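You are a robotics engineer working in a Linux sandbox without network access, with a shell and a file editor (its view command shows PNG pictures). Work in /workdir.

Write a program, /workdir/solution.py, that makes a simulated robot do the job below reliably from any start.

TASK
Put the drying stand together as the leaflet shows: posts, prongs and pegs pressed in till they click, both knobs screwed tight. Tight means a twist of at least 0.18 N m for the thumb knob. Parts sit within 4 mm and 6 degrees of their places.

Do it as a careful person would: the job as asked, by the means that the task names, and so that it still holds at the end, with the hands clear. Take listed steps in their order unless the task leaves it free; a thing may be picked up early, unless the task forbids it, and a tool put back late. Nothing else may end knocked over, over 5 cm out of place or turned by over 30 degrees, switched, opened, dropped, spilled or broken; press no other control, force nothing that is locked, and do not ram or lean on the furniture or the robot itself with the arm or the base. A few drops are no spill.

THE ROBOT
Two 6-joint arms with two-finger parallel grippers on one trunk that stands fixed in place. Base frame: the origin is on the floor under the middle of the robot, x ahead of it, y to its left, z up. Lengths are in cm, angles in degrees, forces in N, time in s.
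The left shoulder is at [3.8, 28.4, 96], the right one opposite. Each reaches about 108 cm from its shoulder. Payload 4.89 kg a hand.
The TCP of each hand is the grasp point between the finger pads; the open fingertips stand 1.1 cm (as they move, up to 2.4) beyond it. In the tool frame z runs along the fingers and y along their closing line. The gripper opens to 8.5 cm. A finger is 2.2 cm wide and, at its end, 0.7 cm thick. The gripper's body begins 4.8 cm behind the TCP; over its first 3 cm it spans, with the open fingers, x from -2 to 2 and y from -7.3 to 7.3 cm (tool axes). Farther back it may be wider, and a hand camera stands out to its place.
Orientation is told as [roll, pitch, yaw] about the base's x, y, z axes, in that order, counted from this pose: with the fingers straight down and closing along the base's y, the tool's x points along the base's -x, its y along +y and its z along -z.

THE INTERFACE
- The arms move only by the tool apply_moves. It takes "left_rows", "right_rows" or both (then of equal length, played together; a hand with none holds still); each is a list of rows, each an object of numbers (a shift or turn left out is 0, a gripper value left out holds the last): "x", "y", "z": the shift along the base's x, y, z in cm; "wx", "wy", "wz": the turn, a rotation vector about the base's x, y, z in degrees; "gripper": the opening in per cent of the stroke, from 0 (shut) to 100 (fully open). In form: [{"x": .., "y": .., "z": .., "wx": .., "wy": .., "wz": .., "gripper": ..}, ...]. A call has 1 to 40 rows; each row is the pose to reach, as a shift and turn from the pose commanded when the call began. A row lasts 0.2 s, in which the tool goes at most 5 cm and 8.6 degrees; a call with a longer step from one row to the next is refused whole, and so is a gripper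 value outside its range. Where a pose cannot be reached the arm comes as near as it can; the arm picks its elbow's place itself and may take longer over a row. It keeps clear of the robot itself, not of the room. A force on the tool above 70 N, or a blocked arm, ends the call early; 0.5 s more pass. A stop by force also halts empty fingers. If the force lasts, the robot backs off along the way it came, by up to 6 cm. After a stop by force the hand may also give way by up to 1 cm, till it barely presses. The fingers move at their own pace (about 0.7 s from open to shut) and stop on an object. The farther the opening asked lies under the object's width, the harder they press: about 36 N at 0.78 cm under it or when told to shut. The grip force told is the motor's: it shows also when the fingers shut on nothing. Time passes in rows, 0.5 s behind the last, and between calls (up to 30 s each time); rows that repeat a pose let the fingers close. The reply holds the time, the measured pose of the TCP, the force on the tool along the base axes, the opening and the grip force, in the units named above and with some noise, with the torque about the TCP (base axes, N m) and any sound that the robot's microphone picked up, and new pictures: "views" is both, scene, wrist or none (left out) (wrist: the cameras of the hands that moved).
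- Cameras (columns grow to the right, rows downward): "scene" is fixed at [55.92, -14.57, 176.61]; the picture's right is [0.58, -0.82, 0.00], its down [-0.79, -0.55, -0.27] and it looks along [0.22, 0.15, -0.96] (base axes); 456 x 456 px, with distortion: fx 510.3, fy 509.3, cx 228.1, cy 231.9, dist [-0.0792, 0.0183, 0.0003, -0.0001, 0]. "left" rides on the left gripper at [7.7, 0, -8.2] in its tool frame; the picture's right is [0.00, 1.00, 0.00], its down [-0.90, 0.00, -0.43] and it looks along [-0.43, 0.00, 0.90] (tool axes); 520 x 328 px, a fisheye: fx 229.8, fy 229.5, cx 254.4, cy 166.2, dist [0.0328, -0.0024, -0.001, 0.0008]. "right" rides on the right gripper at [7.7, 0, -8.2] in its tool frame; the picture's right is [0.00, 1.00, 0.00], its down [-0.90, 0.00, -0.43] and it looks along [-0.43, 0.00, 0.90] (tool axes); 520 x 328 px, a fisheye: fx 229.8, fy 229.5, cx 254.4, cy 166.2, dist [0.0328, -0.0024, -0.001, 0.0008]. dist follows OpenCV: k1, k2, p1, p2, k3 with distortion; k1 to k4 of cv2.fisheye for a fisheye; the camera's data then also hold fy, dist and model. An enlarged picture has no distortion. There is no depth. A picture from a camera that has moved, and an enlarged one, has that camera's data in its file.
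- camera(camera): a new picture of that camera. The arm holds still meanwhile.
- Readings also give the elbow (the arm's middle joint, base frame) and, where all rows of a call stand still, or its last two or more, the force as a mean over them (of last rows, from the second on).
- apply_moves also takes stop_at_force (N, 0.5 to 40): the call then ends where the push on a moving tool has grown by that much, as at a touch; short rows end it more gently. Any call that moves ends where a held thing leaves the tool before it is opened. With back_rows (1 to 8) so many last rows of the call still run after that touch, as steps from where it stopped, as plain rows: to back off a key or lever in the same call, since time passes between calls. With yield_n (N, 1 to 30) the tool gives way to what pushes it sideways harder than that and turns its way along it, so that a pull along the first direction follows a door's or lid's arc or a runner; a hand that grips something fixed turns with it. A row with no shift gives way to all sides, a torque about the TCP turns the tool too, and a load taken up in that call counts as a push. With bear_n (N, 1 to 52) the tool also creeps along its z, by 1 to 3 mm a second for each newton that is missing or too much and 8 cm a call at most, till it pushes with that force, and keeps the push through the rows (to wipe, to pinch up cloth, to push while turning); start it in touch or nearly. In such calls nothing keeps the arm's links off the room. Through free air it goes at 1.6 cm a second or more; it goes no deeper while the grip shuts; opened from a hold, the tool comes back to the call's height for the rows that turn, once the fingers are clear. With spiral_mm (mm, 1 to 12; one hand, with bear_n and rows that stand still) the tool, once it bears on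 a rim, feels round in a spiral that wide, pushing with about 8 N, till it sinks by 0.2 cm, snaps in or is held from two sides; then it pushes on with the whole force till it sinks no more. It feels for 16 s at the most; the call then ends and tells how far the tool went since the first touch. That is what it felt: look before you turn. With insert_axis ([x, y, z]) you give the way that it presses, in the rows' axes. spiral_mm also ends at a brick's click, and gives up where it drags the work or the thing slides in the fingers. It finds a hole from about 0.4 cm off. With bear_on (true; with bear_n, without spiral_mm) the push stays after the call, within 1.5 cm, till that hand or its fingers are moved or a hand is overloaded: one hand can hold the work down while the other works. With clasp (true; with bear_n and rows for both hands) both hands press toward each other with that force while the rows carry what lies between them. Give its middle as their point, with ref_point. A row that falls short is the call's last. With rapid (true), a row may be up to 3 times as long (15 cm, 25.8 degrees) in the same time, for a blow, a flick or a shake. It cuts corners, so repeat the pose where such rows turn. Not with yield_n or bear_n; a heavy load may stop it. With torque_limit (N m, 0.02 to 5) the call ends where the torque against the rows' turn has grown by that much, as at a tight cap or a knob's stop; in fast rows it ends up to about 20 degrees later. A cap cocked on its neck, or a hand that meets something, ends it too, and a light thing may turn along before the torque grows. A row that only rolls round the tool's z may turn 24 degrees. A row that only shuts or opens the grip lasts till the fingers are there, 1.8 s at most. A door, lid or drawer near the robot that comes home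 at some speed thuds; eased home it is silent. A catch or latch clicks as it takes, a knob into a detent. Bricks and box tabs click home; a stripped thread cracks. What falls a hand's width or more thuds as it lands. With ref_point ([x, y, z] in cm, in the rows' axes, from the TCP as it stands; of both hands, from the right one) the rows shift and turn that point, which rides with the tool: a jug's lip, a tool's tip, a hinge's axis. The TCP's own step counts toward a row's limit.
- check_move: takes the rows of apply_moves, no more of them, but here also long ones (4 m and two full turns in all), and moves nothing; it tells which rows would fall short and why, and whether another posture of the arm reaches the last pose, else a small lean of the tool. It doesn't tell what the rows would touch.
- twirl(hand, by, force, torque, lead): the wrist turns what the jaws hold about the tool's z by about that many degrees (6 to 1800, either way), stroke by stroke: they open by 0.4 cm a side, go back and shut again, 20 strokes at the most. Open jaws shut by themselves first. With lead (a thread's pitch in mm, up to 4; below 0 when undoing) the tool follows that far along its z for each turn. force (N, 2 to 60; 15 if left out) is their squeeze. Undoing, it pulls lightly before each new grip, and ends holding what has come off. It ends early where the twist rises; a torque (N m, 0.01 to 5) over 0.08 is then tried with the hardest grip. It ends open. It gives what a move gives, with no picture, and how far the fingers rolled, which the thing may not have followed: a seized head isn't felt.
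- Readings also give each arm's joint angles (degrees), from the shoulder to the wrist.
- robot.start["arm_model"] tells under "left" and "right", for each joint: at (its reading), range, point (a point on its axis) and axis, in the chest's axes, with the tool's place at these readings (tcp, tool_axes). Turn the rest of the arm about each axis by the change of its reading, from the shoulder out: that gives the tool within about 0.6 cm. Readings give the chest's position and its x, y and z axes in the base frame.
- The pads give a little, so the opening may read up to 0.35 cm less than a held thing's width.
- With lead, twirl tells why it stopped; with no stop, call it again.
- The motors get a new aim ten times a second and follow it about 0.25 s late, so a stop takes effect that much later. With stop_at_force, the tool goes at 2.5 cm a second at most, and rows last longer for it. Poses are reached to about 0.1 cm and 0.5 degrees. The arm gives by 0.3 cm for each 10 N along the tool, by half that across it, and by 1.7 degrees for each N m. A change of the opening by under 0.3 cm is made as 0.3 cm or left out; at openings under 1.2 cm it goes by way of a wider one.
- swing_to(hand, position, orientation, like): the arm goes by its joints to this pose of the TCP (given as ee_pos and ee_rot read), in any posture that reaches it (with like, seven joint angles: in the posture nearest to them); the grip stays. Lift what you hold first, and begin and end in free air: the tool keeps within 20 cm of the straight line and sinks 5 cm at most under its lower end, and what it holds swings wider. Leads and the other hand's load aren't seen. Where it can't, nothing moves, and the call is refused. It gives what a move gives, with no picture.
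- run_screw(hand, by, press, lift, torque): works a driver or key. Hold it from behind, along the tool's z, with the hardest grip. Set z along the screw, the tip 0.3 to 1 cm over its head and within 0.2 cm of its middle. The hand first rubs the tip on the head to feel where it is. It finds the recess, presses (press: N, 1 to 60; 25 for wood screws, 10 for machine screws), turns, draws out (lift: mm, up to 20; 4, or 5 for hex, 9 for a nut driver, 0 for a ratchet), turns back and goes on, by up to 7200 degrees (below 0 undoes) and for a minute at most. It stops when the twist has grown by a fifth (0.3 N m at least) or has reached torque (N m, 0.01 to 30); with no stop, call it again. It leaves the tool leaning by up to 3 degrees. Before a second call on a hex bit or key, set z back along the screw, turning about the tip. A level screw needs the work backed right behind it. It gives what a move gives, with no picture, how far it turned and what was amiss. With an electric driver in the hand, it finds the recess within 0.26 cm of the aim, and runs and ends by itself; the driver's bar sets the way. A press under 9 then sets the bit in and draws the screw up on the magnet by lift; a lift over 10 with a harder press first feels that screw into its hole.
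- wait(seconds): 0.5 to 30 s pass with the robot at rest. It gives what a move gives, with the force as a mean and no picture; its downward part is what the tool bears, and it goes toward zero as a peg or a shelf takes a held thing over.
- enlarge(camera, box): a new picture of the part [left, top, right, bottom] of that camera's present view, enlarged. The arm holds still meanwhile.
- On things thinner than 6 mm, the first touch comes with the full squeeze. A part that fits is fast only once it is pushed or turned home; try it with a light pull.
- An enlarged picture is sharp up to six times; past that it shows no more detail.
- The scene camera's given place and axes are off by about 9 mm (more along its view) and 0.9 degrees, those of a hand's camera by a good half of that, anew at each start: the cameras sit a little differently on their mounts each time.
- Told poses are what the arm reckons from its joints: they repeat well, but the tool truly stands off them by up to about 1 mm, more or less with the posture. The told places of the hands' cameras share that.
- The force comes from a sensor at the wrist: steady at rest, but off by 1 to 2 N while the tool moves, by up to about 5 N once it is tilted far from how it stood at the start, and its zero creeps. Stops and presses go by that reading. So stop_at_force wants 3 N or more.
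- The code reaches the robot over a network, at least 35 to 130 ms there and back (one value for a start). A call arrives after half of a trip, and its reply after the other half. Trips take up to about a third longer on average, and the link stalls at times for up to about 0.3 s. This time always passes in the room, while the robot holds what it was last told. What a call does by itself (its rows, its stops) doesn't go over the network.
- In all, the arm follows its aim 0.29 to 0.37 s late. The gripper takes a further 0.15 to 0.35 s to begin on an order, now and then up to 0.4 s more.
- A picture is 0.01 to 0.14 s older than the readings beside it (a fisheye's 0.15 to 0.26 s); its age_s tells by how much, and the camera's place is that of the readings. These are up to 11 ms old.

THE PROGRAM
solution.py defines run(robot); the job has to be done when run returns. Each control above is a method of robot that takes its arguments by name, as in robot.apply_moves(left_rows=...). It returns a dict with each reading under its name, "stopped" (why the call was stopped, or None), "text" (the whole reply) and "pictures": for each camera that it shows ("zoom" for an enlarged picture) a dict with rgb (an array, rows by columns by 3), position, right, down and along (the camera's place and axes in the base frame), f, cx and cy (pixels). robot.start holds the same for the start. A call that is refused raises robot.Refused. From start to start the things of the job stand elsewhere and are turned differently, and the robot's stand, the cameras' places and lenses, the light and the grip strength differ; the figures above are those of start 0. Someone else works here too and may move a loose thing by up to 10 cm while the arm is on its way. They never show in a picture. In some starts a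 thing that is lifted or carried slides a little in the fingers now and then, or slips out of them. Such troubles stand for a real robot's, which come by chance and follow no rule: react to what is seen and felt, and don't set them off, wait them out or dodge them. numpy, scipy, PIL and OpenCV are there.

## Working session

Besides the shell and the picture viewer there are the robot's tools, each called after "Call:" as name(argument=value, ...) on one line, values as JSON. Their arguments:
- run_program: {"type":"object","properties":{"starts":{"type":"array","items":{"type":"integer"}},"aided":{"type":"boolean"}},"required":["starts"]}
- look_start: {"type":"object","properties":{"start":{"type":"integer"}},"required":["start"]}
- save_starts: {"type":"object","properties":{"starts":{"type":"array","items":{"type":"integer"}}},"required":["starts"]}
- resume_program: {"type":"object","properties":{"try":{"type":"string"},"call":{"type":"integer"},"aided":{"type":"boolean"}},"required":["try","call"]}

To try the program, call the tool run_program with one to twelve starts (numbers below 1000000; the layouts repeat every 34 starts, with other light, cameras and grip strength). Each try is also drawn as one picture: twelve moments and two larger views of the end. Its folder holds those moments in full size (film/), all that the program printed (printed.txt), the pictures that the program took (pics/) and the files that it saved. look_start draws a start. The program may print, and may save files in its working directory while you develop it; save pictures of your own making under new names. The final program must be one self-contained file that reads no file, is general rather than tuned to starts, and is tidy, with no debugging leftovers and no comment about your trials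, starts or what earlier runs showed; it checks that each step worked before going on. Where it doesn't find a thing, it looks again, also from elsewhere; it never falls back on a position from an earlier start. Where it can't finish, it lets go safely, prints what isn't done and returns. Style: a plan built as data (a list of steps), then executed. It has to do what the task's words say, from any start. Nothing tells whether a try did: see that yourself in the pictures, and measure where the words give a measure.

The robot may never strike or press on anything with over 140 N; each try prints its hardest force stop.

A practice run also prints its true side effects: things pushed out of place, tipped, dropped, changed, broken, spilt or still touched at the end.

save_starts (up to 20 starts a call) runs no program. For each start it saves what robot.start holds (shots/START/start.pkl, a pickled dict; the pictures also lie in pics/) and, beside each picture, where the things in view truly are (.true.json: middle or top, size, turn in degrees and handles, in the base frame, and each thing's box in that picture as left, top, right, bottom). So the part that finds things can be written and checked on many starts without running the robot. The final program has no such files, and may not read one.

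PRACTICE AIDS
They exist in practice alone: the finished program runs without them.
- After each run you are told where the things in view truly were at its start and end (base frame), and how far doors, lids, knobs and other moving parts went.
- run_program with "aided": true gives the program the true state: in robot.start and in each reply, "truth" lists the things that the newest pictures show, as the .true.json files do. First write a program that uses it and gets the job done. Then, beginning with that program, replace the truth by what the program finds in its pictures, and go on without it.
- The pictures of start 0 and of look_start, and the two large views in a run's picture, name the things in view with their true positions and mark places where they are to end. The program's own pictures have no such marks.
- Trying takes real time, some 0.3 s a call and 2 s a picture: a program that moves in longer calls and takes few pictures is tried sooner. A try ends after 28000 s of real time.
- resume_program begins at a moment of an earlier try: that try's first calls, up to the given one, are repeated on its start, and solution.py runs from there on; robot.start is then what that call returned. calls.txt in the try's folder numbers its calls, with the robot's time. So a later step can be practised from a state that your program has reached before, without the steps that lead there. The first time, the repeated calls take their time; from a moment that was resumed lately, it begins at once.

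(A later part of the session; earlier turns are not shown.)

```bash
cd /workdir; cat src/50_vision.py src/60_body.py
```

```text
# ---------------------------------------------------------------------------- seeing

# A colour is a stretch in the plane (log R/G, log G/B), counted from the grey of the mat.
COLOURS = {"white": ((-0.06, -0.02), (0.015, 0.015), 0.028),
           "rim": ((-0.11, -0.11), (0.08, 0.08), 0.04),
           "steel": ((-0.04, -0.04), (0.27, 0.33), 0.07),
           "cream": ((0.0, 0.17), (0.09, 0.35), 0.04),
           "wood": ((0.15, 0.23), (0.29, 0.44), 0.035),
           "board": ((0.2, 0.14), (0.3, 0.26), 0.028),
           "green": ((-0.18, 0.25), (-0.29, 0.41), 0.055)}
TONES = np.array([[0.3, 2, 0], [0.5, -2, 2], [0.2, 0, -2]], np.float32)
PIXEL_OFFSET = 0.25
WHITE_LEVEL = 264


@dataclass
class Camera:
    """What has been learnt about a camera: the error of its mount, and its colour cast."""
    mount: np.ndarray = field(default_factory=lambda: np.zeros(6))
    grey: np.ndarray = None


class View:
    """One picture with its lens, and the spheres of the robot that hide part of it."""

    def __init__(self, picture, camera, screens):
        self.camera, self.screens, self.marks = camera, screens, []
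        left, _, right = np.linalg.svd(np.c_[picture["right"], picture["down"], picture["along"]])
        self.told = pose(picture["position"])
        self.told[:3, :3] = left @ right
        self.model, self.distortion = picture.get("model"), picture.get("dist")
        self.focal = np.array([picture["f"], picture.get("fy", picture["f"])])
        self.centre = np.array([picture["cx"], picture["cy"]]) - PIXEL_OFFSET * bool(self.model)
        self.blur = 1.0 if self.model else 1.6
        rgb = picture["rgb"].astype(np.float32)
        self.size = np.array(rgb.shape[1::-1])
        self.tones = rgb @ TONES
        light = -np.log(1 - cv2.GaussianBlur(rgb, (0, 0), 0.6 * self.blur) / WHITE_LEVEL)
        red, green, blue = cv2.split(np.log(light + 0.015))
        self.hues = cv2.merge([red - green, green - blue, green])
        if camera.grey is None:
            camera.grey = self.commonest_hue()
        self.hues[..., :2] -= camera.grey

    @property
    def frame(self):
        return self.told @ pose(self.camera.mount[:3], self.camera.mount[3:])

    @property
    def eye(self):
        return self.frame[:3, 3]

    def scale(self, points):
        """How many pixels a centimetre takes at these points."""
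        return self.focal[0] / length(points - self.eye)

    def pixels(self, points):
        frame = self.frame
        local = (points - frame[:3, 3]) @ frame[:3, :3]
        flat, depth, k = local[..., :2], local[..., 2:], self.distortion
        if self.model == "fisheye":
            radius = length(flat)[..., None] + 1e-9
            angle = np.minimum(np.arctan2(radius, depth), 1.5)
            flat = flat / radius * angle * np.polyval([*k[::-1], 1], angle ** 2)
        else:
            flat = flat / np.maximum(depth, 0.01)
            if self.model:
                square = np.minimum((flat ** 2).sum(axis=-1, keepdims=True), 1)
                tangent = np.array([k[3], k[2]])
                flat = (flat * (np.polyval([k[4], k[1], k[0], 1], square) + 2 * (flat @ tangent)[..., None])
                        + square * tangent)
        return flat * self.focal + self.centre

    def within(self, pixels, margin=2.0):
        margin = np.asarray(margin)[..., None]
        inside = ((pixels > margin) & (pixels < self.size - 1 - margin)).all(axis=-1)
        if self.model == "fisheye":
            inside &= length(pixels - self.centre) < 0.47 * self.size[0] - margin[..., 0]
        return inside

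    @staticmethod
    def sample(layers, pixels):
        flat = pixels.reshape(-1, 2).astype(np.float32)
        padded = np.resize(flat, (len(flat) // 1000 + 1, 1000, 2))
        values = cv2.remap(layers, padded, None, cv2.INTER_LINEAR, borderMode=cv2.BORDER_REPLICATE)
        return values.reshape(-1, 3)[:len(flat)].reshape(*pixels.shape[:-1], 3)

    def commonest_hue(self):
        """The colour that most of the table's working area shows, which is the grey mat's."""
        pixels = self.pixels(grid((66, 96), (-25, 45), 1.0) + TABLE * UP)
        hues = self.sample(self.hues, pixels[self.within(pixels)])
        hues = hues[hues[:, 2] > -1.4, :2]
        alike = length(hues[::5, None] - hues) < 0.03
        return hues[alike[alike.sum(axis=1).argmax()]].mean(axis=0)

    def shows(self, points, solids):
        """Which points lie in the picture with neither the robot nor a solid in front."""
        eye = self.eye
        rays, far = unit(points - eye), length(points - eye)
        free = self.within(self.pixels(points))
        centres = self.screens[:, :3] - eye
        along = rays @ centres.T
        free &= ~((along > 0) & (along - self.screens[:, 3] < far[:, None])
                  & (length(centres) ** 2 - along ** 2 < self.screens[:, 3] ** 2)).any(axis=1)
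        for solid in solids:
            free &= solid.entry(eye, rays) > far - 0.15
        return free


def likeness(hues, colour):
    """How well these hues fit a colour, from 0 to 1; the hue of a highlight is less sure."""
    start, end, spread = COLOURS[colour]
    spread = spread * (1 + 4 * np.clip(hues[..., 2] - 0.15, 0, 1.2) ** 1.5)
    run, offset = np.subtract(end, start), hues[..., :2] - start
    offset = offset - np.clip(offset @ run / (run @ run), 0, 1)[..., None] * run
    return np.exp(-0.5 * (offset ** 2).sum(axis=-1) / spread ** 2)


def contrast(first, second):
    return length((first - second) * (3, 3, 1))


def border_likeness(inner, outer, colour):
    """How well pairs of hues fit the inside and the outside of an edge of a thing of this colour."""
    step = inner[..., 2] - outer[..., 2]
    if colour == "dark":
        return np.clip(-step / 0.35, 0, 1)
    if colour in ("steel", "rim"):
        return np.minimum(1, contrast(inner, outer) / 0.25) * likeness(inner, colour)
    same_light = np.exp(-(np.maximum(step, 0) / 0.2) ** 2) if colour != "board" else 1
    return likeness(inner, colour) * (1 - likeness(outer, colour) * same_light)


@dataclass
class Edges:
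    """Points on a thing's edges, in its frame, each with its tangent and the way to the outside."""
    points: np.ndarray
    tangents: np.ndarray
    outward: np.ndarray
    colours: np.ndarray

    def __getitem__(self, chosen):
        return Edges(*(values[chosen] for values in vars(self).values()))

    def __len__(self):
        return len(self.points)


def trace(polygon, normal, spacing, fewest, colour):
    """Evenly spaced edge points round a convex polygon; normal(points) is the plane's normal there."""
    sides = np.roll(polygon, -1, axis=0) - polygon
    run = np.r_[0, np.cumsum(length(sides))]
    count = int(max(fewest, run[-1] / spacing))
    along = (np.arange(count) + 0.5) * run[-1] / count
    side = np.searchsorted(run, along) - 1
    tangents = unit(sides[side])
    points = polygon[side] + (along - run[side])[:, None] * tangents
    outward = unit(np.cross(tangents, normal(points)))
    outward *= np.sign((outward * (points - polygon.mean(axis=0))).sum(axis=1))[:, None]
    return Edges(points, tangents, outward, np.full(count, colour, "U8"))


def outline(shape, frame, eye, spacing, fewest=20):
    """The edges that a thing in this pose shows to the eye: its silhouette, holes and rims."""
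    eye = place(inverse(frame), eye)
    found = []
    for solid in shape.solids:
        if not solid.colour:
            continue
        rays = unit(solid.corners - eye)
        axis = unit(rays.mean(axis=0))
        flat = (rays / np.maximum(rays @ axis, 0.02)[:, None]) @ np.linalg.svd(axis[None])[2][1:].T
        hull = cv2.convexHull(np.float32(1000 * flat), returnPoints=False)[:, 0]
        edges = trace(solid.corners[hull], lambda points: points - eye, spacing, fewest, solid.colour)
        rays = unit(edges.points + 0.04 * edges.outward - eye)
        bare = np.ones(len(edges), bool)
        for other in shape.solids:
            if other is not solid and other.colour == solid.colour:
                bare &= np.isinf(other.entry(eye, rays))
        found.append(edges[bare])
    for polygons, colour in ((shape.holes, "dark"), (shape.rims, "rim")):
        found += [trace(polygon, lambda points: UP, spacing, fewest, colour) for polygon in polygons
                  if unit(eye - polygon[0])[2] * (1 if polygon[0, 2] else -1) > 0.25]
    return Edges(*map(np.concatenate, zip(*(vars(edges).values() for edges in found))))


def visible_outline(thing, view, things, spacing=None):
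    spacing = spacing or max(5 * view.blur / view.scale(thing.middle),
                             thing.shape.girth / (160 if view.model else 600))
    edges = outline(thing.shape, thing.pose, view.eye, spacing)
    others = [solid for other in things if other is not thing for solid in other.solids]
    points = place(thing.pose, edges.points + 0.04 * edges.outward)
    return edges[view.shows(points, others + thing.solids)]


def pad_marks(tool, gap, eye):
    """The finger pads and their free edges, which show a hand's camera where it sits."""
    tip = fingertip(gap) - 0.3
    pads = Shape("pads", [box((-PAD_HALF_WIDTH, PAD_HALF_WIDTH), (side, side + np.copysign(0.7, side)),
                              (tip - PAD_LENGTH, tip), "dark") for side in (gap / 2, -gap / 2)])
    edges = outline(pads, tool, eye, 0.1)
    across, behind = np.abs(edges.points[:, 1]) - gap / 2, tip - edges.points[:, 2]
    return Thing(pads, tool), edges[(behind < 0.4) | (across < 0.01) & (behind < 1.5)]


def measure_edges(view, frame, edges, reach):
    """Look across each edge point, up to reach to either side, for the edge in the picture.

    Gives the pixels found, the normals there, and how well each looks like the edge sought.
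    """
    points = place(frame, edges.points)
    pixels = view.pixels(points)
    along = unit(view.pixels(points + 0.01 * edges.tangents @ frame[:3, :3].T) - pixels)
    normals = along[:, ::-1] * (1, -1)
    out = view.pixels(points + 0.01 * edges.outward @ frame[:3, :3].T) - pixels
    normals *= np.sign((normals * out).sum(axis=1))[:, None]
    radius = np.clip(reach * view.scale(points), 1.5 * view.blur, 40)
    depth = round(3.5 * view.blur)
    count = int(2 * radius.max()) + depth + 1
    offsets = np.arange(-count, count + 1) / 2
    lines = pixels[:, None] + offsets[:, None] * normals[:, None]
    tones = sum(view.sample(view.tones, lines + side * along[:, None]) for side in (-1, 0, 1)) / 3
    slope = 2 * ndimage.gaussian_filter1d(tones, 1.3 * view.blur, axis=1, order=1)
    strength = length(slope)
    hues = view.sample(view.hues, lines)
    inner, outer = np.roll(hues, depth, axis=1), np.roll(hues, -depth, axis=1)
    fit = np.zeros(strength.shape)
    for colour in set(edges.colours):
        rows = edges.colours == colour
        fit[rows] = border_likeness(inner[rows], outer[rows], colour)
    peak = (strength >= np.roll(strength, 1, axis=1)) & (strength > np.roll(strength, -1, axis=1))
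    peak &= (np.abs(offsets) <= radius[:, None]) & (strength > 2.5 / view.blur)
    merit = peak * np.sqrt(strength) * (fit + 0.1) * np.exp(-0.5 * (offsets / radius[:, None]) ** 2)
    rows, best = np.arange(len(edges)), merit[:, 1:-1].argmax(axis=1) + 1
    before, top, after = (strength[rows, best + step] for step in (-1, 0, 1))
    offset = offsets[best] + 0.25 * (before - after) / np.minimum(before - 2 * top + after, -1e-6)
    seen = pixels + offset[:, None] * normals
    found = (merit[rows, best] > 0) & view.within(seen, 3 * view.blur)
    return np.where(found[:, None], seen, pixels), normals, found * (fit[rows, best] + 0.1) / 1.1


def refine(loose, views, things, reaches, cameras=()):
    """Fit things, and the mounts of cameras, to the edges in the views.

    loose maps each thing to how far it may well be off: three shifts and three turns, along
    its own axes and about its hinge.  Gives for each thing the share of its edges that fit, as
    a mean over their colours.
    """
    starts = {thing: thing.pose for thing in loose}
    scales = np.array([*loose.values()] + [(0.6, 0.6, 0.6, 0.6, 0.6, 0.6)] * len(cameras), float)

    def adopt(values):
        changes = values.reshape(-1, 6) * scales
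        for (thing, start), change in zip(starts.items(), changes):
            thing.pose = start @ pose(thing.hinge + change[:3], change[3:]) @ pose(-thing.hinge)
        for camera, change in zip(cameras, changes[len(starts):]):
            camera.mount = change

    def misses(thing, view, edges, seen, normals):
        return ((view.pixels(place(thing.pose, edges.points)) - seen) * normals).sum(axis=1)

    def residuals(values):
        adopt(values)
        return np.concatenate([values] + [weight * misses(*sight) for sight, weight in weighted])

    values = np.concatenate([np.zeros(6 * len(starts))] + [camera.mount / 0.6 for camera in cameras])
    for reach in reaches:
        sights = []
        for view in views:
            subjects = [(thing, visible_outline(thing, view, things)) for thing in loose]
            for thing, edges in subjects + (view.marks if cameras and reach < 0.5 else []):
                if len(edges):
                    seen, normals, fit = measure_edges(view, thing.pose, edges, reach)
                    noise = max(0.45 * view.blur, reach * view.scale(thing.middle) / 6)
                    sights.append(((thing, view, edges, seen, normals), fit, noise))
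        for _ in range(3):
            weighted = [(sight, np.sqrt(fit / (noise ** 2 + misses(*sight) ** 2 / 2) / 4))
                        for sight, fit, noise in sights]
            values = least_squares(residuals, values, method="lm", max_nfev=2).x
            adopt(values)
    tallies = {thing: {} for thing in loose}
    for sight, fit, noise in sights:
        good, colours = (fit > 0.3) * np.exp(-0.5 * (misses(*sight) / noise / 1.8) ** 2), sight[2].colours
        for colour in set(colours):
            tallies.get(sight[0], {}).setdefault(colour, []).extend(good[colours == colour])
    return {thing: np.mean([np.mean(good) for good in kinds.values() if len(good) > 8] or [0.0])
            for thing, kinds in tallies.items()}


def agreement(thing, views, things):
    """How closely a thing's edges lie on those in the views, from 0 to 1.

    In each view the few edges that run across count as much as those that run upright.
    """
    shares = []
    for view in views:
        edges = visible_outline(thing, view, things, 3 * view.blur / view.scale(thing.middle))
        if len(edges):
            seen, normals, fit = measure_edges(view, thing.pose, edges, 0.1)
            misses = length(seen - view.pixels(place(thing.pose, edges.points))) / view.blur
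            good, across = (fit > 0.3) * np.exp(-0.5 * misses ** 2), np.abs(normals[:, 1]) > 0.7
            shares += [good[some].mean() for some in (across, ~across) if some.sum() > 4]
    return np.mean(shares or [0.0])


def scores_in(view, shape, frame, shifts, things, depth, count):
    """How well the colours on either side of a thing's edges fit, from 0 to 1, for each shift.

    Edges that cannot be seen, or along which the colour changes, count as a poor fit.
    """
    edges = outline(shape, frame, view.eye, shape.girth / 60, 4)
    edges = edges[np.unique(np.linspace(0, len(edges) - 1, count).astype(int))]
    points = place(frame, edges.points)
    steps = depth * np.array([-edges.outward, edges.outward, -edges.tangents, edges.tangents])
    pixels = view.pixels((points + steps @ frame[:3, :3].T)[:, None] + shifts[:, None])
    known = view.within(pixels[1])
    if things is not None:
        known &= view.shows(points + shifts.mean(axis=0),
                            [solid for other in things for solid in other.solids])
    inner, outer, behind, ahead = (view.sample(view.hues, side) for side in pixels)
    across, along = contrast(inner, outer) ** 2, contrast(behind, ahead) ** 2
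    fit = across / (across + 2 * along + 1e-4)
    for colour in set(edges.colours):
        some = edges.colours == colour
        fit[:, some] *= border_likeness(inner[:, some], outer[:, some], colour)
    weights = np.where(known, 1, 0.3)
    return (weights * np.where(known, fit, 0.2)).sum(axis=1) / weights.sum(axis=1)


def search(shape, frames, shifts, views, depth, things=None):
    """Try a thing in these poses, each moved by these shifts; gives (score, pose), the best first.

    If the shifts are small, things may list what can hide it.
    """
    results = []
    for frame in frames:
        alive = shifts
        for count, survivors in ((14, 400), (90, 150))[len(shifts) < 300:]:
            scores = np.mean([scores_in(view, shape, frame, alive, things, depth, count)
                              for view in views], axis=0)
            best = np.argsort(-scores)[:survivors]
            alive, scores = alive[best], scores[best]
        results += [(score, shifted(frame, shift)) for score, shift in zip(scores, alive)]
    return sorted(results, key=lambda result: -result[0])

# ---------------------------------------------------------------------------- moving

MOST_ROWS = 40
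TOUCH = 4.0
GIVE_DOWN, GIVE_ASIDE = 0.052, 0.03


class Trouble(Exception):
    """A step did not go as planned."""


def eased(efforts):
    """Where the rows of a move lie, as shares of it, given its effort (in rows) so far at each share."""
    total = efforts[-1]
    count = int(np.ceil(total + 1.5))
    speeds = np.minimum(1, 0.35 * np.minimum(np.arange(count) + 1, count - np.arange(count)))
    while speeds.sum() < total:
        speeds = np.insert(speeds, count // 2, 1.0)
    return np.interp(np.cumsum(speeds) / speeds.sum() * total, efforts,
                     np.linspace(0, 1, len(efforts)))


def nearest_on(path, tool):
    """The pose on a path that is nearest to the tool's."""
    fine = np.linspace(path[:-1], path[1:], 20).reshape(-1, 4, 4)
    best = fine[length(((fine - tool) * (15, 15, 15, 1)).reshape(-1, 16)).argmin()]
    return pose(best[:3, 3], Rotation.from_matrix(best[:3, :3]).as_rotvec(degrees=True))


class Body:
    """The robot's controls, in terms of absolute poses; heard holds the sounds that catches have made."""

    def __init__(self, robot):
        self.robot = robot
        self.readings = dict(robot.start)
        self.aim = {hand: self.tool(hand) for hand in HANDS}
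        self.cameras = {name: Camera() for name in (*HANDS, "scene")}
        self.idle = {hand: np.zeros(3) for hand in HANDS}
        self.heard = set()

    def tool(self, hand):
        turn = Rotation.from_euler("xyz", self.readings[hand + "_ee_rot"], degrees=True)
        return pose(self.readings[hand + "_ee_pos"], turn.as_rotvec(degrees=True)) @ TOOL_DOWN

    def gap(self, hand):
        return self.readings[hand + "_finger_gap"]

    def force(self, hand):
        return np.array(self.readings.get(hand + "_mean force") or self.readings[hand + "_contact_force"])

    def torque(self, hand):
        return np.array(self.readings[hand + "_ft_torque"])

    def listen(self, reply):
        self.heard.update(re.findall("snap|pop", str(reply.get("heard"))))
        return reply

    def send(self, hand, rows, **options):
        """One call of apply_moves; gives why it was stopped, or None."""
        try:
            self.readings = self.listen(self.robot.apply_moves(**{hand + "_rows": rows}, **options))
        except self.robot.Refused as refusal:
            raise Trouble(str(refusal)) from refusal
        return self.readings["stopped"]

    def play(self, hand, tools, pressing=False, **options):
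        """Go through these poses, one a row; gives why the arm was stopped, or None."""
        for first in range(0, len(tools), MOST_ROWS):
            chunk, aim = np.array(tools[first:first + MOST_ROWS]), self.aim[hand]
            rows, last = [], np.zeros(3)
            for shift, turn in zip(chunk[:, :3, 3] - aim[:3, 3], turn_between(aim, chunk)):
                last = min(turn, turn - 360 * unit(turn), key=lambda way: length(way - last))
                rows.append(dict(zip(("x", "y", "z", "wx", "wy", "wz"), map(float, [*shift, *last]))))
            stopped = self.send(hand, rows, **options)
            tool = self.tool(hand)
            aim = nearest_on([aim, *chunk], tool) if stopped else chunk[-1]
            astray = length(tool[:3, 3] - aim[:3, 3]) > 0.3 or length(turn_between(tool, aim)) > 1.5
            self.aim[hand] = tool if astray and (stopped or not pressing) else aim
            if stopped:
                return stopped
        return None

    def line(self, hand, goal, step=2.5, **options):
        """Go straight to a pose, by at most step a row."""
        start = self.aim[hand]
        shift, turn = goal[:3, 3] - start[:3, 3], turn_between(start, goal)
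        shares = eased([0, max(length(shift) / step, length(turn) / 6, 0.01)])
        tools = [shifted(turned(start, share * turn, start[:3, 3]), share * shift) for share in shares]
        return self.play(hand, tools + tools[-1:], **options)

    def shift(self, hand, shift, step=2.5, **options):
        return self.line(hand, shifted(self.aim[hand], shift), step, **options)

    def nudge(self, hand, turn, about):
        """Make a small turn by way of a larger one, which the arm follows more exactly."""
        goal = turned(self.aim[hand], turn, about)
        self.line(hand, shifted(turned(goal, 1.6 * unit(turn), about), 0.3 * UP))
        return self.play(hand, [goal] * 3)

    def pause(self, hand):
        """Hold still, for new readings."""
        self.play(hand, [self.aim[hand]] * 3, pressing=True)

    def tare(self, hand):
        """Note what the force sensor reads while the tool touches nothing."""
        self.pause(hand)
        self.idle[hand] = self.force(hand)

    def bearing(self, hand):
        """How hard the tool pushes down."""
        return (self.force(hand) - self.idle[hand])[2]

    def bear_more(self, hand, force):
        """Move the aim so that a tool that rests on something pushes down this much harder, and straight."""
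        aside = np.clip(self.force(hand) - self.idle[hand], -4, 4) * (1, 1, 0)
        goal = shifted(self.aim[hand], GIVE_ASIDE * aside - GIVE_DOWN * force * UP)
        return self.play(hand, [goal] * 3, pressing=True)

    def bear(self, hand, force):
        """Push down with about this force."""
        for _ in range(5):
            missing = force - self.bearing(hand)
            if abs(missing) < 1 + 0.05 * force:
                return
            self.bear_more(hand, np.clip(missing, -20, 8))

    def relax(self, hand):
        """Stop pushing and pulling."""
        goal = self.aim[hand].copy()
        goal[:3, 3] = self.tool(hand)[:3, 3]
        return self.play(hand, [goal] * 3, pressing=True)

    def follow(self, hand, corners):
        """Go along a path in joint space, slowing down at its corners."""
        tools = []
        for start, end in zip(corners, corners[1:]):
            fine = forward(hand, np.linspace(start, end, 60))[0]
            efforts = np.maximum(length(np.diff(fine[:, :3, 3], axis=0)) / 4.2,
                                 length(turn_between(fine[:-1], fine[1:])) / 7.5) + 1e-6
            shares = eased(np.r_[0, np.cumsum(efforts)])
            tools += list(forward(hand, start + shares[:, None] * (end - start))[0])
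        return self.play(hand, tools + tools[-1:])

    def grip(self, hand, gap):
        """Set the fingers' opening and wait for them."""
        row = {"gripper": float(np.clip(100 * gap / STROKE, 0, 100))}
        return self.send(hand, [row, row])

    def screens(self):
        """The spheres of both arms and hands, which hide things from the cameras."""
        spheres = []
        for hand in HANDS:
            tool, on_hand = self.tool(hand), hand_spheres(self.gap(hand))[:-2]
            spheres += [np.c_[place(tool, on_hand[:, :3]), on_hand[:, 3]],
                        np.c_[forward(hand, solve(hand, tool))[1][0], ARM_RADII]]
        return np.vstack(spheres)

    def look(self, camera):
        picture = self.listen(self.robot.camera(camera=camera))["pictures"][camera]
        view = View(picture, self.cameras[camera], self.screens())
        if camera in HANDS:
            view.marks = [pad_marks(self.tool(camera), self.gap(camera), view.eye)]
        return view

    def zoom(self, camera, view, points):
        """An enlarged picture of the part of a fresh view that shows these points."""
        pixels = view.pixels(np.asarray(points))
        half = np.clip(np.ptp(pixels, axis=0).max() / 2, view.size[0] / 11, view.size.min() / 2 - 1)
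        middle = np.clip((pixels.min(axis=0) + pixels.max(axis=0)) / 2, half, view.size - half - 1)
        corners = [round(value) for value in (*(middle - half), *(middle + half))]
        picture = self.listen(self.robot.enlarge(camera=camera, box=corners))["pictures"]["zoom"]
        return View(picture, self.cameras[camera], self.screens())
```

```bash
cd /workdir; cat src/70_cell.py src/75_finding.py
```

```text
# ---------------------------------------------------------------------------- getting about

PARKED = {"left": tool_pose((42, 47, 108), 0, 0), "right": tool_pose((42, -47, 108), 0, 0)}
TALLEST = TABLE + 21
UNSEEN = {BASE: box((61, 140), (-110, 110), (0, TALLEST)),
          BOARD: box((61, 140), (-110, 110), (0, TALLEST)),
          LEAFLET: box((100, 140), (-110, 110), (0, TABLE + 28))}


class Cell:
    """The robot among the things that it knows of."""

    def __init__(self, robot):
        self.body = Body(robot)
        self.things = []
        self.held = {}
        self.scene = None
        self.taken_from = None
        self.way_out = APPROACH * UP

    def all(self, shape):
        return [thing for thing in self.things if thing.shape.name == shape.name]

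    @property
    def base(self):
        return self.all(BASE)[0]

    def in_seat(self, step):
        """The part that is known to be in a step's place, or None."""
        return next((part for part in self.all(step.shape)
                     if part.seat is not None and length(part.seat[:2, 3] - step.spot) < 1), None)

    def follow_base(self):
        """Keep the fitted parts with the base after it has been measured anew."""
        for thing in self.things:
            if thing.seat is not None:
                thing.pose = self.base.pose @ thing.seat

    def forget(self, *things):
        """Give up the places of things; the board and its rods are only known together."""
        if any(thing.shape in (BOARD, *RODS) for thing in things):
            things += tuple(thing for thing in self.things
                            if thing.is_loose and thing.shape in (BOARD, *RODS))
        self.things = [thing for thing in self.things if thing not in things]
        self.scene = None

    def solids(self, *without):
        """The obstacles: the room, the known things, and the space where tall ones may yet be."""
        without = [*without, *self.held.values()]
        return (ROOM + [solid for shape, solid in UNSEEN.items() if not self.all(shape)]
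                + [solid for thing in self.things if thing not in without for solid in thing.solids])

    def spheres(self, hand):
        """The spheres of a hand and of what it holds, in the tool frame."""
        load = [load_spheres(self.held[hand].shape, self.held[hand].grip)] if hand in self.held else []
        return np.vstack([hand_spheres(self.body.gap(hand)), *load])

    def is_parked(self, hand):
        return length(self.body.tool(hand)[:3, 3] - PARKED[hand][:3, 3]) < 2

    def carried(self, hand):
        """The part in a hand, with its pose brought up to date."""
        part = self.held[hand]
        part.pose = self.body.tool(hand) @ inverse(part.grip)
        return part

    def travel(self, hand, goal):
        """Take a hand, with what it holds, to a pose by a free path, the other arm out of the way."""
        body, other = self.body, HANDS[hand == "left"]
        if goal is not PARKED[hand] and not self.is_parked(other):
            self.travel(other, PARKED[other])
        start, spheres = body.aim[hand], self.spheres(hand)
        solids = [solid for solid in self.solids() + arm_solids(other, body.tool(other))
                  if solid not in UNSEEN.values() or hand_clearance(start, spheres, [solid]) > 0]
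        corners = Router(hand, spheres, solids, start, goal).path()
        if not corners:
            body.shift(hand, 2 * unit(UP - start[:3, 2]), step=0.4, stop_at_force=2 * TOUCH)
            raise Trouble("no free path")
        stopped = body.follow(hand, corners)
        if hand in self.held:
            self.carried(hand)
        if stopped:
            self.scene = None
            raise Trouble(stopped)

    def free_near(self, hand, tool):
        """The nearest pose above or behind this one that the arm reaches with room to spare, or None."""
        home = -outward_to(hand, tool[:3, 3])
        shifts = sorted(itertools.product(range(0, 40, 2), range(0, 20, 2)), key=lambda s: np.hypot(*s))
        tools = np.array([shifted(tool, up * UP + back * home) for back, up in shifts])
        joints = solve(hand, tools)
        room = arm_clearance(hand, joints, self.spheres(hand), self.solids())
        free = np.flatnonzero((room > SAFE + 0.2) & (joints[:, 2] > 22))
        return tools[free[0]] if len(free) else None

    def park(self):
        """Lift each hand out from among the things, and take it beside the table."""
        for hand in HANDS:
            if self.is_parked(hand):
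                continue
            tool, spheres = self.body.aim[hand], self.spheres(hand)
            rise = TALLEST + SAFE - (place(tool, spheres[:, :3])[:, 2] - spheres[:, 3]).min()
            above = self.free_near(hand, shifted(tool, rise * UP)) if rise > 0 else None
            if above is not None:
                self.travel(hand, above)
            self.travel(hand, PARKED[hand])

    def viewpoint(self, hand, point, distance, aside, tilt):
        """A free pose from which the hand's camera sees a point, turned aside from the arm's line."""
        line = outward_to(hand, point)
        tool = tool_pose(point, np.degrees(np.arctan2(line[1], line[0])) + aside, tilt)
        return self.free_near(hand, tool @ pose(-CAMERA - distance * unit(np.array([-0.2, 0, 1]))))

    def views_of(self, point, distance, angles, hand=None):
        """Pictures of a point from an empty hand's camera, one for each (aside, tilt) in reach."""
        empty = [other for other in HANDS if other not in self.held]
        hand = hand or min(empty, key=lambda other: length(point - PARKED[other][:3, 3])
                           + 25 * self.is_parked(other))
        views = []
        for aside, tilt in angles:
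            tool = self.viewpoint(hand, point, distance, aside, tilt)
            if tool is not None:
                self.travel(hand, tool)
                views.append(self.body.look(hand))
        return views


# ---------------------------------------------------------------------------- finding

WORK_AREA = ((63, 104), (-48, 56))
LEAFLET_AREA = ((90, 116), (-30, 50))
SEARCH_STEPS = {"base": 0.8, "board": 0.8, "leaflet": 0.8, "rail": 0.6, "post": 0.6,
                "prong": 0.5, "peg": 0.5, "knob": 0.35, "holder": 0.3}
AROUND = [(50, 22), (0, -15), (-50, 22)]
FIXED = (0.005,) * 6
FINE = (0.6, 0.35, 0.2, 0.15)
INVENTORY = [(BASE, 1), (BOARD, 1), (RAIL, 1), (HOLDER, 1), (KNOB, 2), (POST, 2), (PRONG, 2), (PEG, 2)]


def sliding(thing, shift, turn):
    """How far a thing that rests on something may be off: along the level, and about the vertical."""
    axes = np.abs(thing.pose[:3, :3].T)
    return (*(axes @ (shift, shift, 0.002)), *(axes @ (0.005, 0.005, turn)))


def lies(shape):
    """The ways in which a thing may lie, as (shape, roll, level), the usual one first."""
    if not shape.width:
        return [(shape, 0, 0.0)]
    if shape.name == "rail":
        return [(RAIL, 0, 1.1), (RAIL_ON_EDGE, 0, 0.3), (RAIL, 0, BASE_TOP)]
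    ways = [(shape, roll, level) for roll in (0, shape.lying) for level in (BOARD_TOP, BASE_TOP)]
    return ways if shape in (KNOB, HOLDER) else ways[2:] + ways[:2]


def hunt(shape, roll, level, view, things):
    """Where in a view, among known things, a thing that lies this way may be; the likeliest first."""
    step, solids = SEARCH_STEPS[shape.name], [solid for thing in things for solid in thing.solids]
    turn = 360 if roll else 360 / shape.symmetry if shape.symmetry else 1
    yaws = np.arange(0, turn, min(30, 500 * step / shape.girth))
    frames = np.array([resting(shape, TABLE + level, yaw, roll) for yaw in yaws])
    shifts = grid(*LEAFLET_AREA if shape is LEAFLET else WORK_AREA, step)
    top = max(solid.at(frames[0]).corners[:, 2].max() for solid in shape.solids)
    shifts = shifts[view.shows(shifts + top * UP, solids)]
    if shape.width:
        shifts = shifts[np.abs(levels_at(shifts, things) - TABLE - level) < 1.9]
    if not len(shifts):
        return []
    centre, spotted = shifts.mean(axis=0), {}
    for score, frame in search(shape, shifted(frames, centre), shifts - centre, [view], step)[:1500]:
        thing = Thing(shape, frame)
        if (all(length(thing.middle - other.middle) > 2.5 for other in spotted)
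                and (not shape.width or could_lie(thing, things))):
            spotted[thing] = score
        if len(spotted) == 6:
            break
    reaches = np.array([2, 1, 0.5, 0.4]) * step
    shares = {thing: refine({thing: np.maximum(sliding(thing, 1, 3), 0.5)}, [view], things, reaches)[thing]
              for thing in spotted}
    return sorted((thing for thing in spotted if shares[thing] > 0.4),
                  key=lambda thing: -shares[thing] - 2 * spotted[thing])


def levels_at(points, things, margin=0.0):
    """The heights of the surfaces at these points: the table's, the board's or the base's."""
    points, levels = np.array(points), np.full(len(points), TABLE)
    for solid in (solid for thing in things if thing.shape in (BOARD, BASE) for solid in thing.solids):
        points[:, 2] = solid.frame[2, 3]
        over = solid.distance(points) < margin
        if not solid.is_round:
            levels[over] = np.maximum(levels[over], solid.corners[:, 2].max())
    return levels


def levels_under(part, things, margin):
    return levels_at(place(part.pose, part.shape.spheres[:, :3]), things, margin)


def could_lie(part, things):
    """Whether a part neither floats nor reaches into one of these things."""
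    points = place(part.pose, part.shape.spheres[:, :3])
    lowest = (points[:, 2] - part.shape.spheres[:, 3]).min()
    return (lowest < levels_under(part, things, 1.0).max() + 1.2
            and clearance(points, 0, [solid for thing in things for solid in thing.solids]) > -0.5)


def measure(part, views, things):
    """The best fit of a loose part near where it was spotted, as (share of its edges that fit, part).

    It is tried lying flat on what is under it and, unless that is even ground, lying askew.
    """
    def fitted(shape, roll, yaw, loose):
        level = levels_under(part, things, 0.1).max()
        way = Thing(shape, shifted(resting(shape, level, yaw, roll), part.middle * (1, 1, 0)))
        frames = [turned(way.pose, turn * UP, way.middle) for turn in (-2, 0, 2)]
        way.pose = search(shape, frames, grid((-2, 2), (-2, 2), 0.4), views, 0.4, things)[0][1]
        return refine({way: loose or sliding(way, 1, 10)}, views, things, (1.2, *FINE))[way], way

    yaw, roll = heading(part.pose), part.shape.lying * (lean(part.pose) > 45)
    ways = [(RAIL, 0, yaw), (RAIL_ON_EDGE, 0, yaw)] if part.shape.name == "rail" else [(part.shape, 0, yaw)]
    if roll:
        ways = [(part.shape, roll, yaw), (part.shape, roll, yaw + 180)]
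    share, flat = max((fitted(*way, None) for way in ways), key=lambda fit: fit[0])
    near = [solid for thing in things if thing.shape.width for solid in thing.solids]
    if (np.ptp(np.r_[levels_under(flat, things, 1.0), levels_under(flat, things, -1.0)]) < 0.1
            and clearance(place(flat.pose, flat.shape.spheres[:, :3]), flat.shape.spheres[:, 3], near) > 0.3):
        return share, flat
    askew = [fitted(ways[0][0], roll + more, heading(flat.pose), (1, 1, 1, 15, 15, 10))
             for more in (0, 25, -25)]
    better, tilted = max(askew, key=lambda fit: fit[0])
    return (better, tilted) if better > share + 0.07 else (share, flat)


def confirm_part(cell, part):
    """Look at a loose part from three sides; gives it as measured, or None if it is not there."""
    views = cell.views_of(part.middle, 20 + part.shape.girth / 12, AROUND)
    share, part = measure(part, views, cell.things) if len(views) > 1 else (0, None)
    return [part] if share > 0.4 and could_lie(part, cell.things) else None


def confirm_base(cell, base):
    """Measure the base with the hands' cameras, and with it how they sit on their mounts."""
    hands = [hand for hand in HANDS if hand not in cell.held]
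    cameras = [cell.body.cameras[hand] for hand in hands]
    views = [view for hand in hands for view in
             cell.views_of(base.middle, 29, [(-65, 0), (0, 28), (0, -15), (65, 0)], hand)]
    frames = [base.pose @ yawed(turn + flip) for turn in (-2, 0, 2) for flip in (0, 180)]
    frames = [pose((*frame[:2, 3], TABLE), (0, 0, heading(frame))) for frame in frames]
    base.pose = search(BASE, frames, grid((-4, 4), (-4, 4), 0.6), views, 0.8)[0][1]
    mounts = [camera.mount for camera in cameras]
    refine({base: sliding(base, 1, 2)}, views, cell.things, (1.5, 1.0, 0.6, 0.45, 0.45), cameras)
    if refine({base: sliding(base, 0.2, 1)}, views, cell.things, (0.3, 0.3, 0.2, 0.12), cameras)[base] > 0.55:
        return [base]
    for camera, mount in zip(cameras, mounts):
        camera.mount = mount
    return None


def confirm_board(cell, board):
    """Measure the board with the rods that stand in it, and how the scene camera sits."""
    views, fits = cell.views_of(board.middle, 32, [(40, 20), (-40, 20)]), []
    for flip in (0, 180):
        frames = [pose((*board.pose[:2, 3], TABLE), (0, 0, heading(board.pose) + flip + turn))
                  for turn in (-2, 0, 2)]
        stocked = Thing(STOCKED_BOARD,
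                        search(STOCKED_BOARD, frames, grid((-4, 4), (-4, 4), 0.5), views, 0.5)[0][1])
        fits.append((refine({stocked: sliding(stocked, 1, 2)}, views, cell.things, FINE)[stocked], stocked))
    frame = max(fits, key=lambda fit: fit[0])[1].pose
    board, *rods = found = [Thing(shape, frame @ slot) for shape, slot in [(BOARD, pose()), *BOARD_SLOTS]]
    shares = refine(dict.fromkeys(found, FIXED), views, cell.things + found, (0.25,))
    if shares[board] < 0.45:
        return None
    found = [board] + [rod for rod in rods if shares[rod] > 0.35]
    refine(dict.fromkeys([cell.base, *found], FIXED), [cell.scene], cell.things + found,
           (3.0, 2.0, 1.2, 0.7, 0.4, 0.2), [cell.body.cameras["scene"]])
    return found


def is_gone(thing, view, things):
    """Whether a view shows the place of a thing well, and the thing is not in it."""
    in_sight = len(visible_outline(thing, view, things, thing.shape.girth / 60))
    return in_sight > 30 and refine({thing: FIXED}, [view], things, (0.5,))[thing] < 0.2


def review(cell):
    """Look over the table with the hands away, and give up the places of things that have moved."""
    cell.park()
    scene = cell.body.look("scene")
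    cell.forget(*(thing for thing in cell.things if thing.is_loose and is_gone(thing, scene, cell.things)))
    cell.scene = scene


def overviews(cell):
    """Pictures that show much of the table: the scene camera's, then a hand's from high up."""
    yield cell.scene
    cell.park()
    cell.scene = cell.body.look("scene")
    yield cell.scene
    for y, aside in ((-28, 0), (-12, 40), (4, -40), (20, 0), (38, 0)):
        yield from cell.views_of(np.array([84, y, TABLE]), 36, [(aside, 0)])


def find(cell, shape):
    """Find one more thing of this shape, and add it to the known ones."""
    confirm, refuted = {BASE: confirm_base, BOARD: confirm_board}.get(shape, confirm_part), []
    for view in overviews(cell):
        for kind, roll, level in lies(shape):
            for thing in hunt(kind, roll, level, view, cell.things)[:3]:
                way = np.r_[thing.middle, roll]
                if sum(length(way - other) < 2 for other in refuted) > 1:
                    continue
                found = confirm(cell, thing)
                if found:
                    cell.things += found
                    return found[0]
                refuted.append(way)
    cell.forget(*(thing for thing in cell.things if thing.is_loose))
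    raise Trouble(f"the {shape.name} is nowhere to be seen")


def track_base(cell, views):
    """Measure the base anew, which the work may have pushed a little; tells whether it is seen."""
    base, before = cell.base, cell.base.pose
    stayed = refine({base: sliding(base, 0.2, 0.3)}, views, cell.things, FINE)[base], base.pose
    frames = [before @ yawed(turn) for turn in range(-6, 7, 2)]
    others = [thing for thing in cell.things if thing is not base]
    base.pose = search(BASE, frames, grid((-1.8, 1.8), (-1.8, 1.8), 0.3), views, 0.3, others)[0][1]
    moved = refine({base: sliding(base, 0.5, 2)}, views, cell.things, FINE)[base] - 0.1, base.pose
    share, base.pose = max(stayed, moved, key=lambda way: way[0])
    if share < 0.3:
        base.pose = before
    cell.follow_base()
    return share >= 0.3


def seen_in_seat(cell, step, views, give):
    """The part that these views show in a step's place, within give of its height; or None."""
    track_base(cell, views)
    frame = cell.base.pose @ step.seat
    seen = Thing(step.shape, shifted(frame, give / 3 * UP))
    others = [thing for thing in cell.things if thing is not cell.in_seat(step)]
    share = refine({seen: (0.2, 0.2, give / 2, 2, 2, 2)}, views, others, (max(give, 0.6), *FINE))[seen]
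    off = place(inverse(frame), seen.middle) - seen.hinge
    if share > 0.35 and length(off[:2]) < 0.4 and abs(off[2]) < give and lean(seen.pose) < 6:
        seen.seat = shifted(step.seat, off[2] * UP)
        return seen
    return None


def take_stock(cell, step):
    """Find every thing whose place is not known; the step's own part may be in its seat."""
    while True:
        if not cell.scene:
            review(cell)
        if cell.all(BOARD) and not cell.all(LEAFLET):
            cell.things += hunt(LEAFLET, 0, 0.0, cell.scene, cell.things)[:1]
        shape = next((shape for shape, count in INVENTORY if len(cell.all(shape)) < count), None)
        if not shape:
            return
        part = None
        if shape is step.shape and not cell.in_seat(step):
            middle = place(cell.base.pose @ step.seat, shape.height / 2 * UP)
            part = seen_in_seat(cell, step, cell.views_of(middle, 22, AROUND), 1.1)
        if part:
            cell.things.append(part)
        else:
            find(cell, shape)
        cell.follow_base()
```

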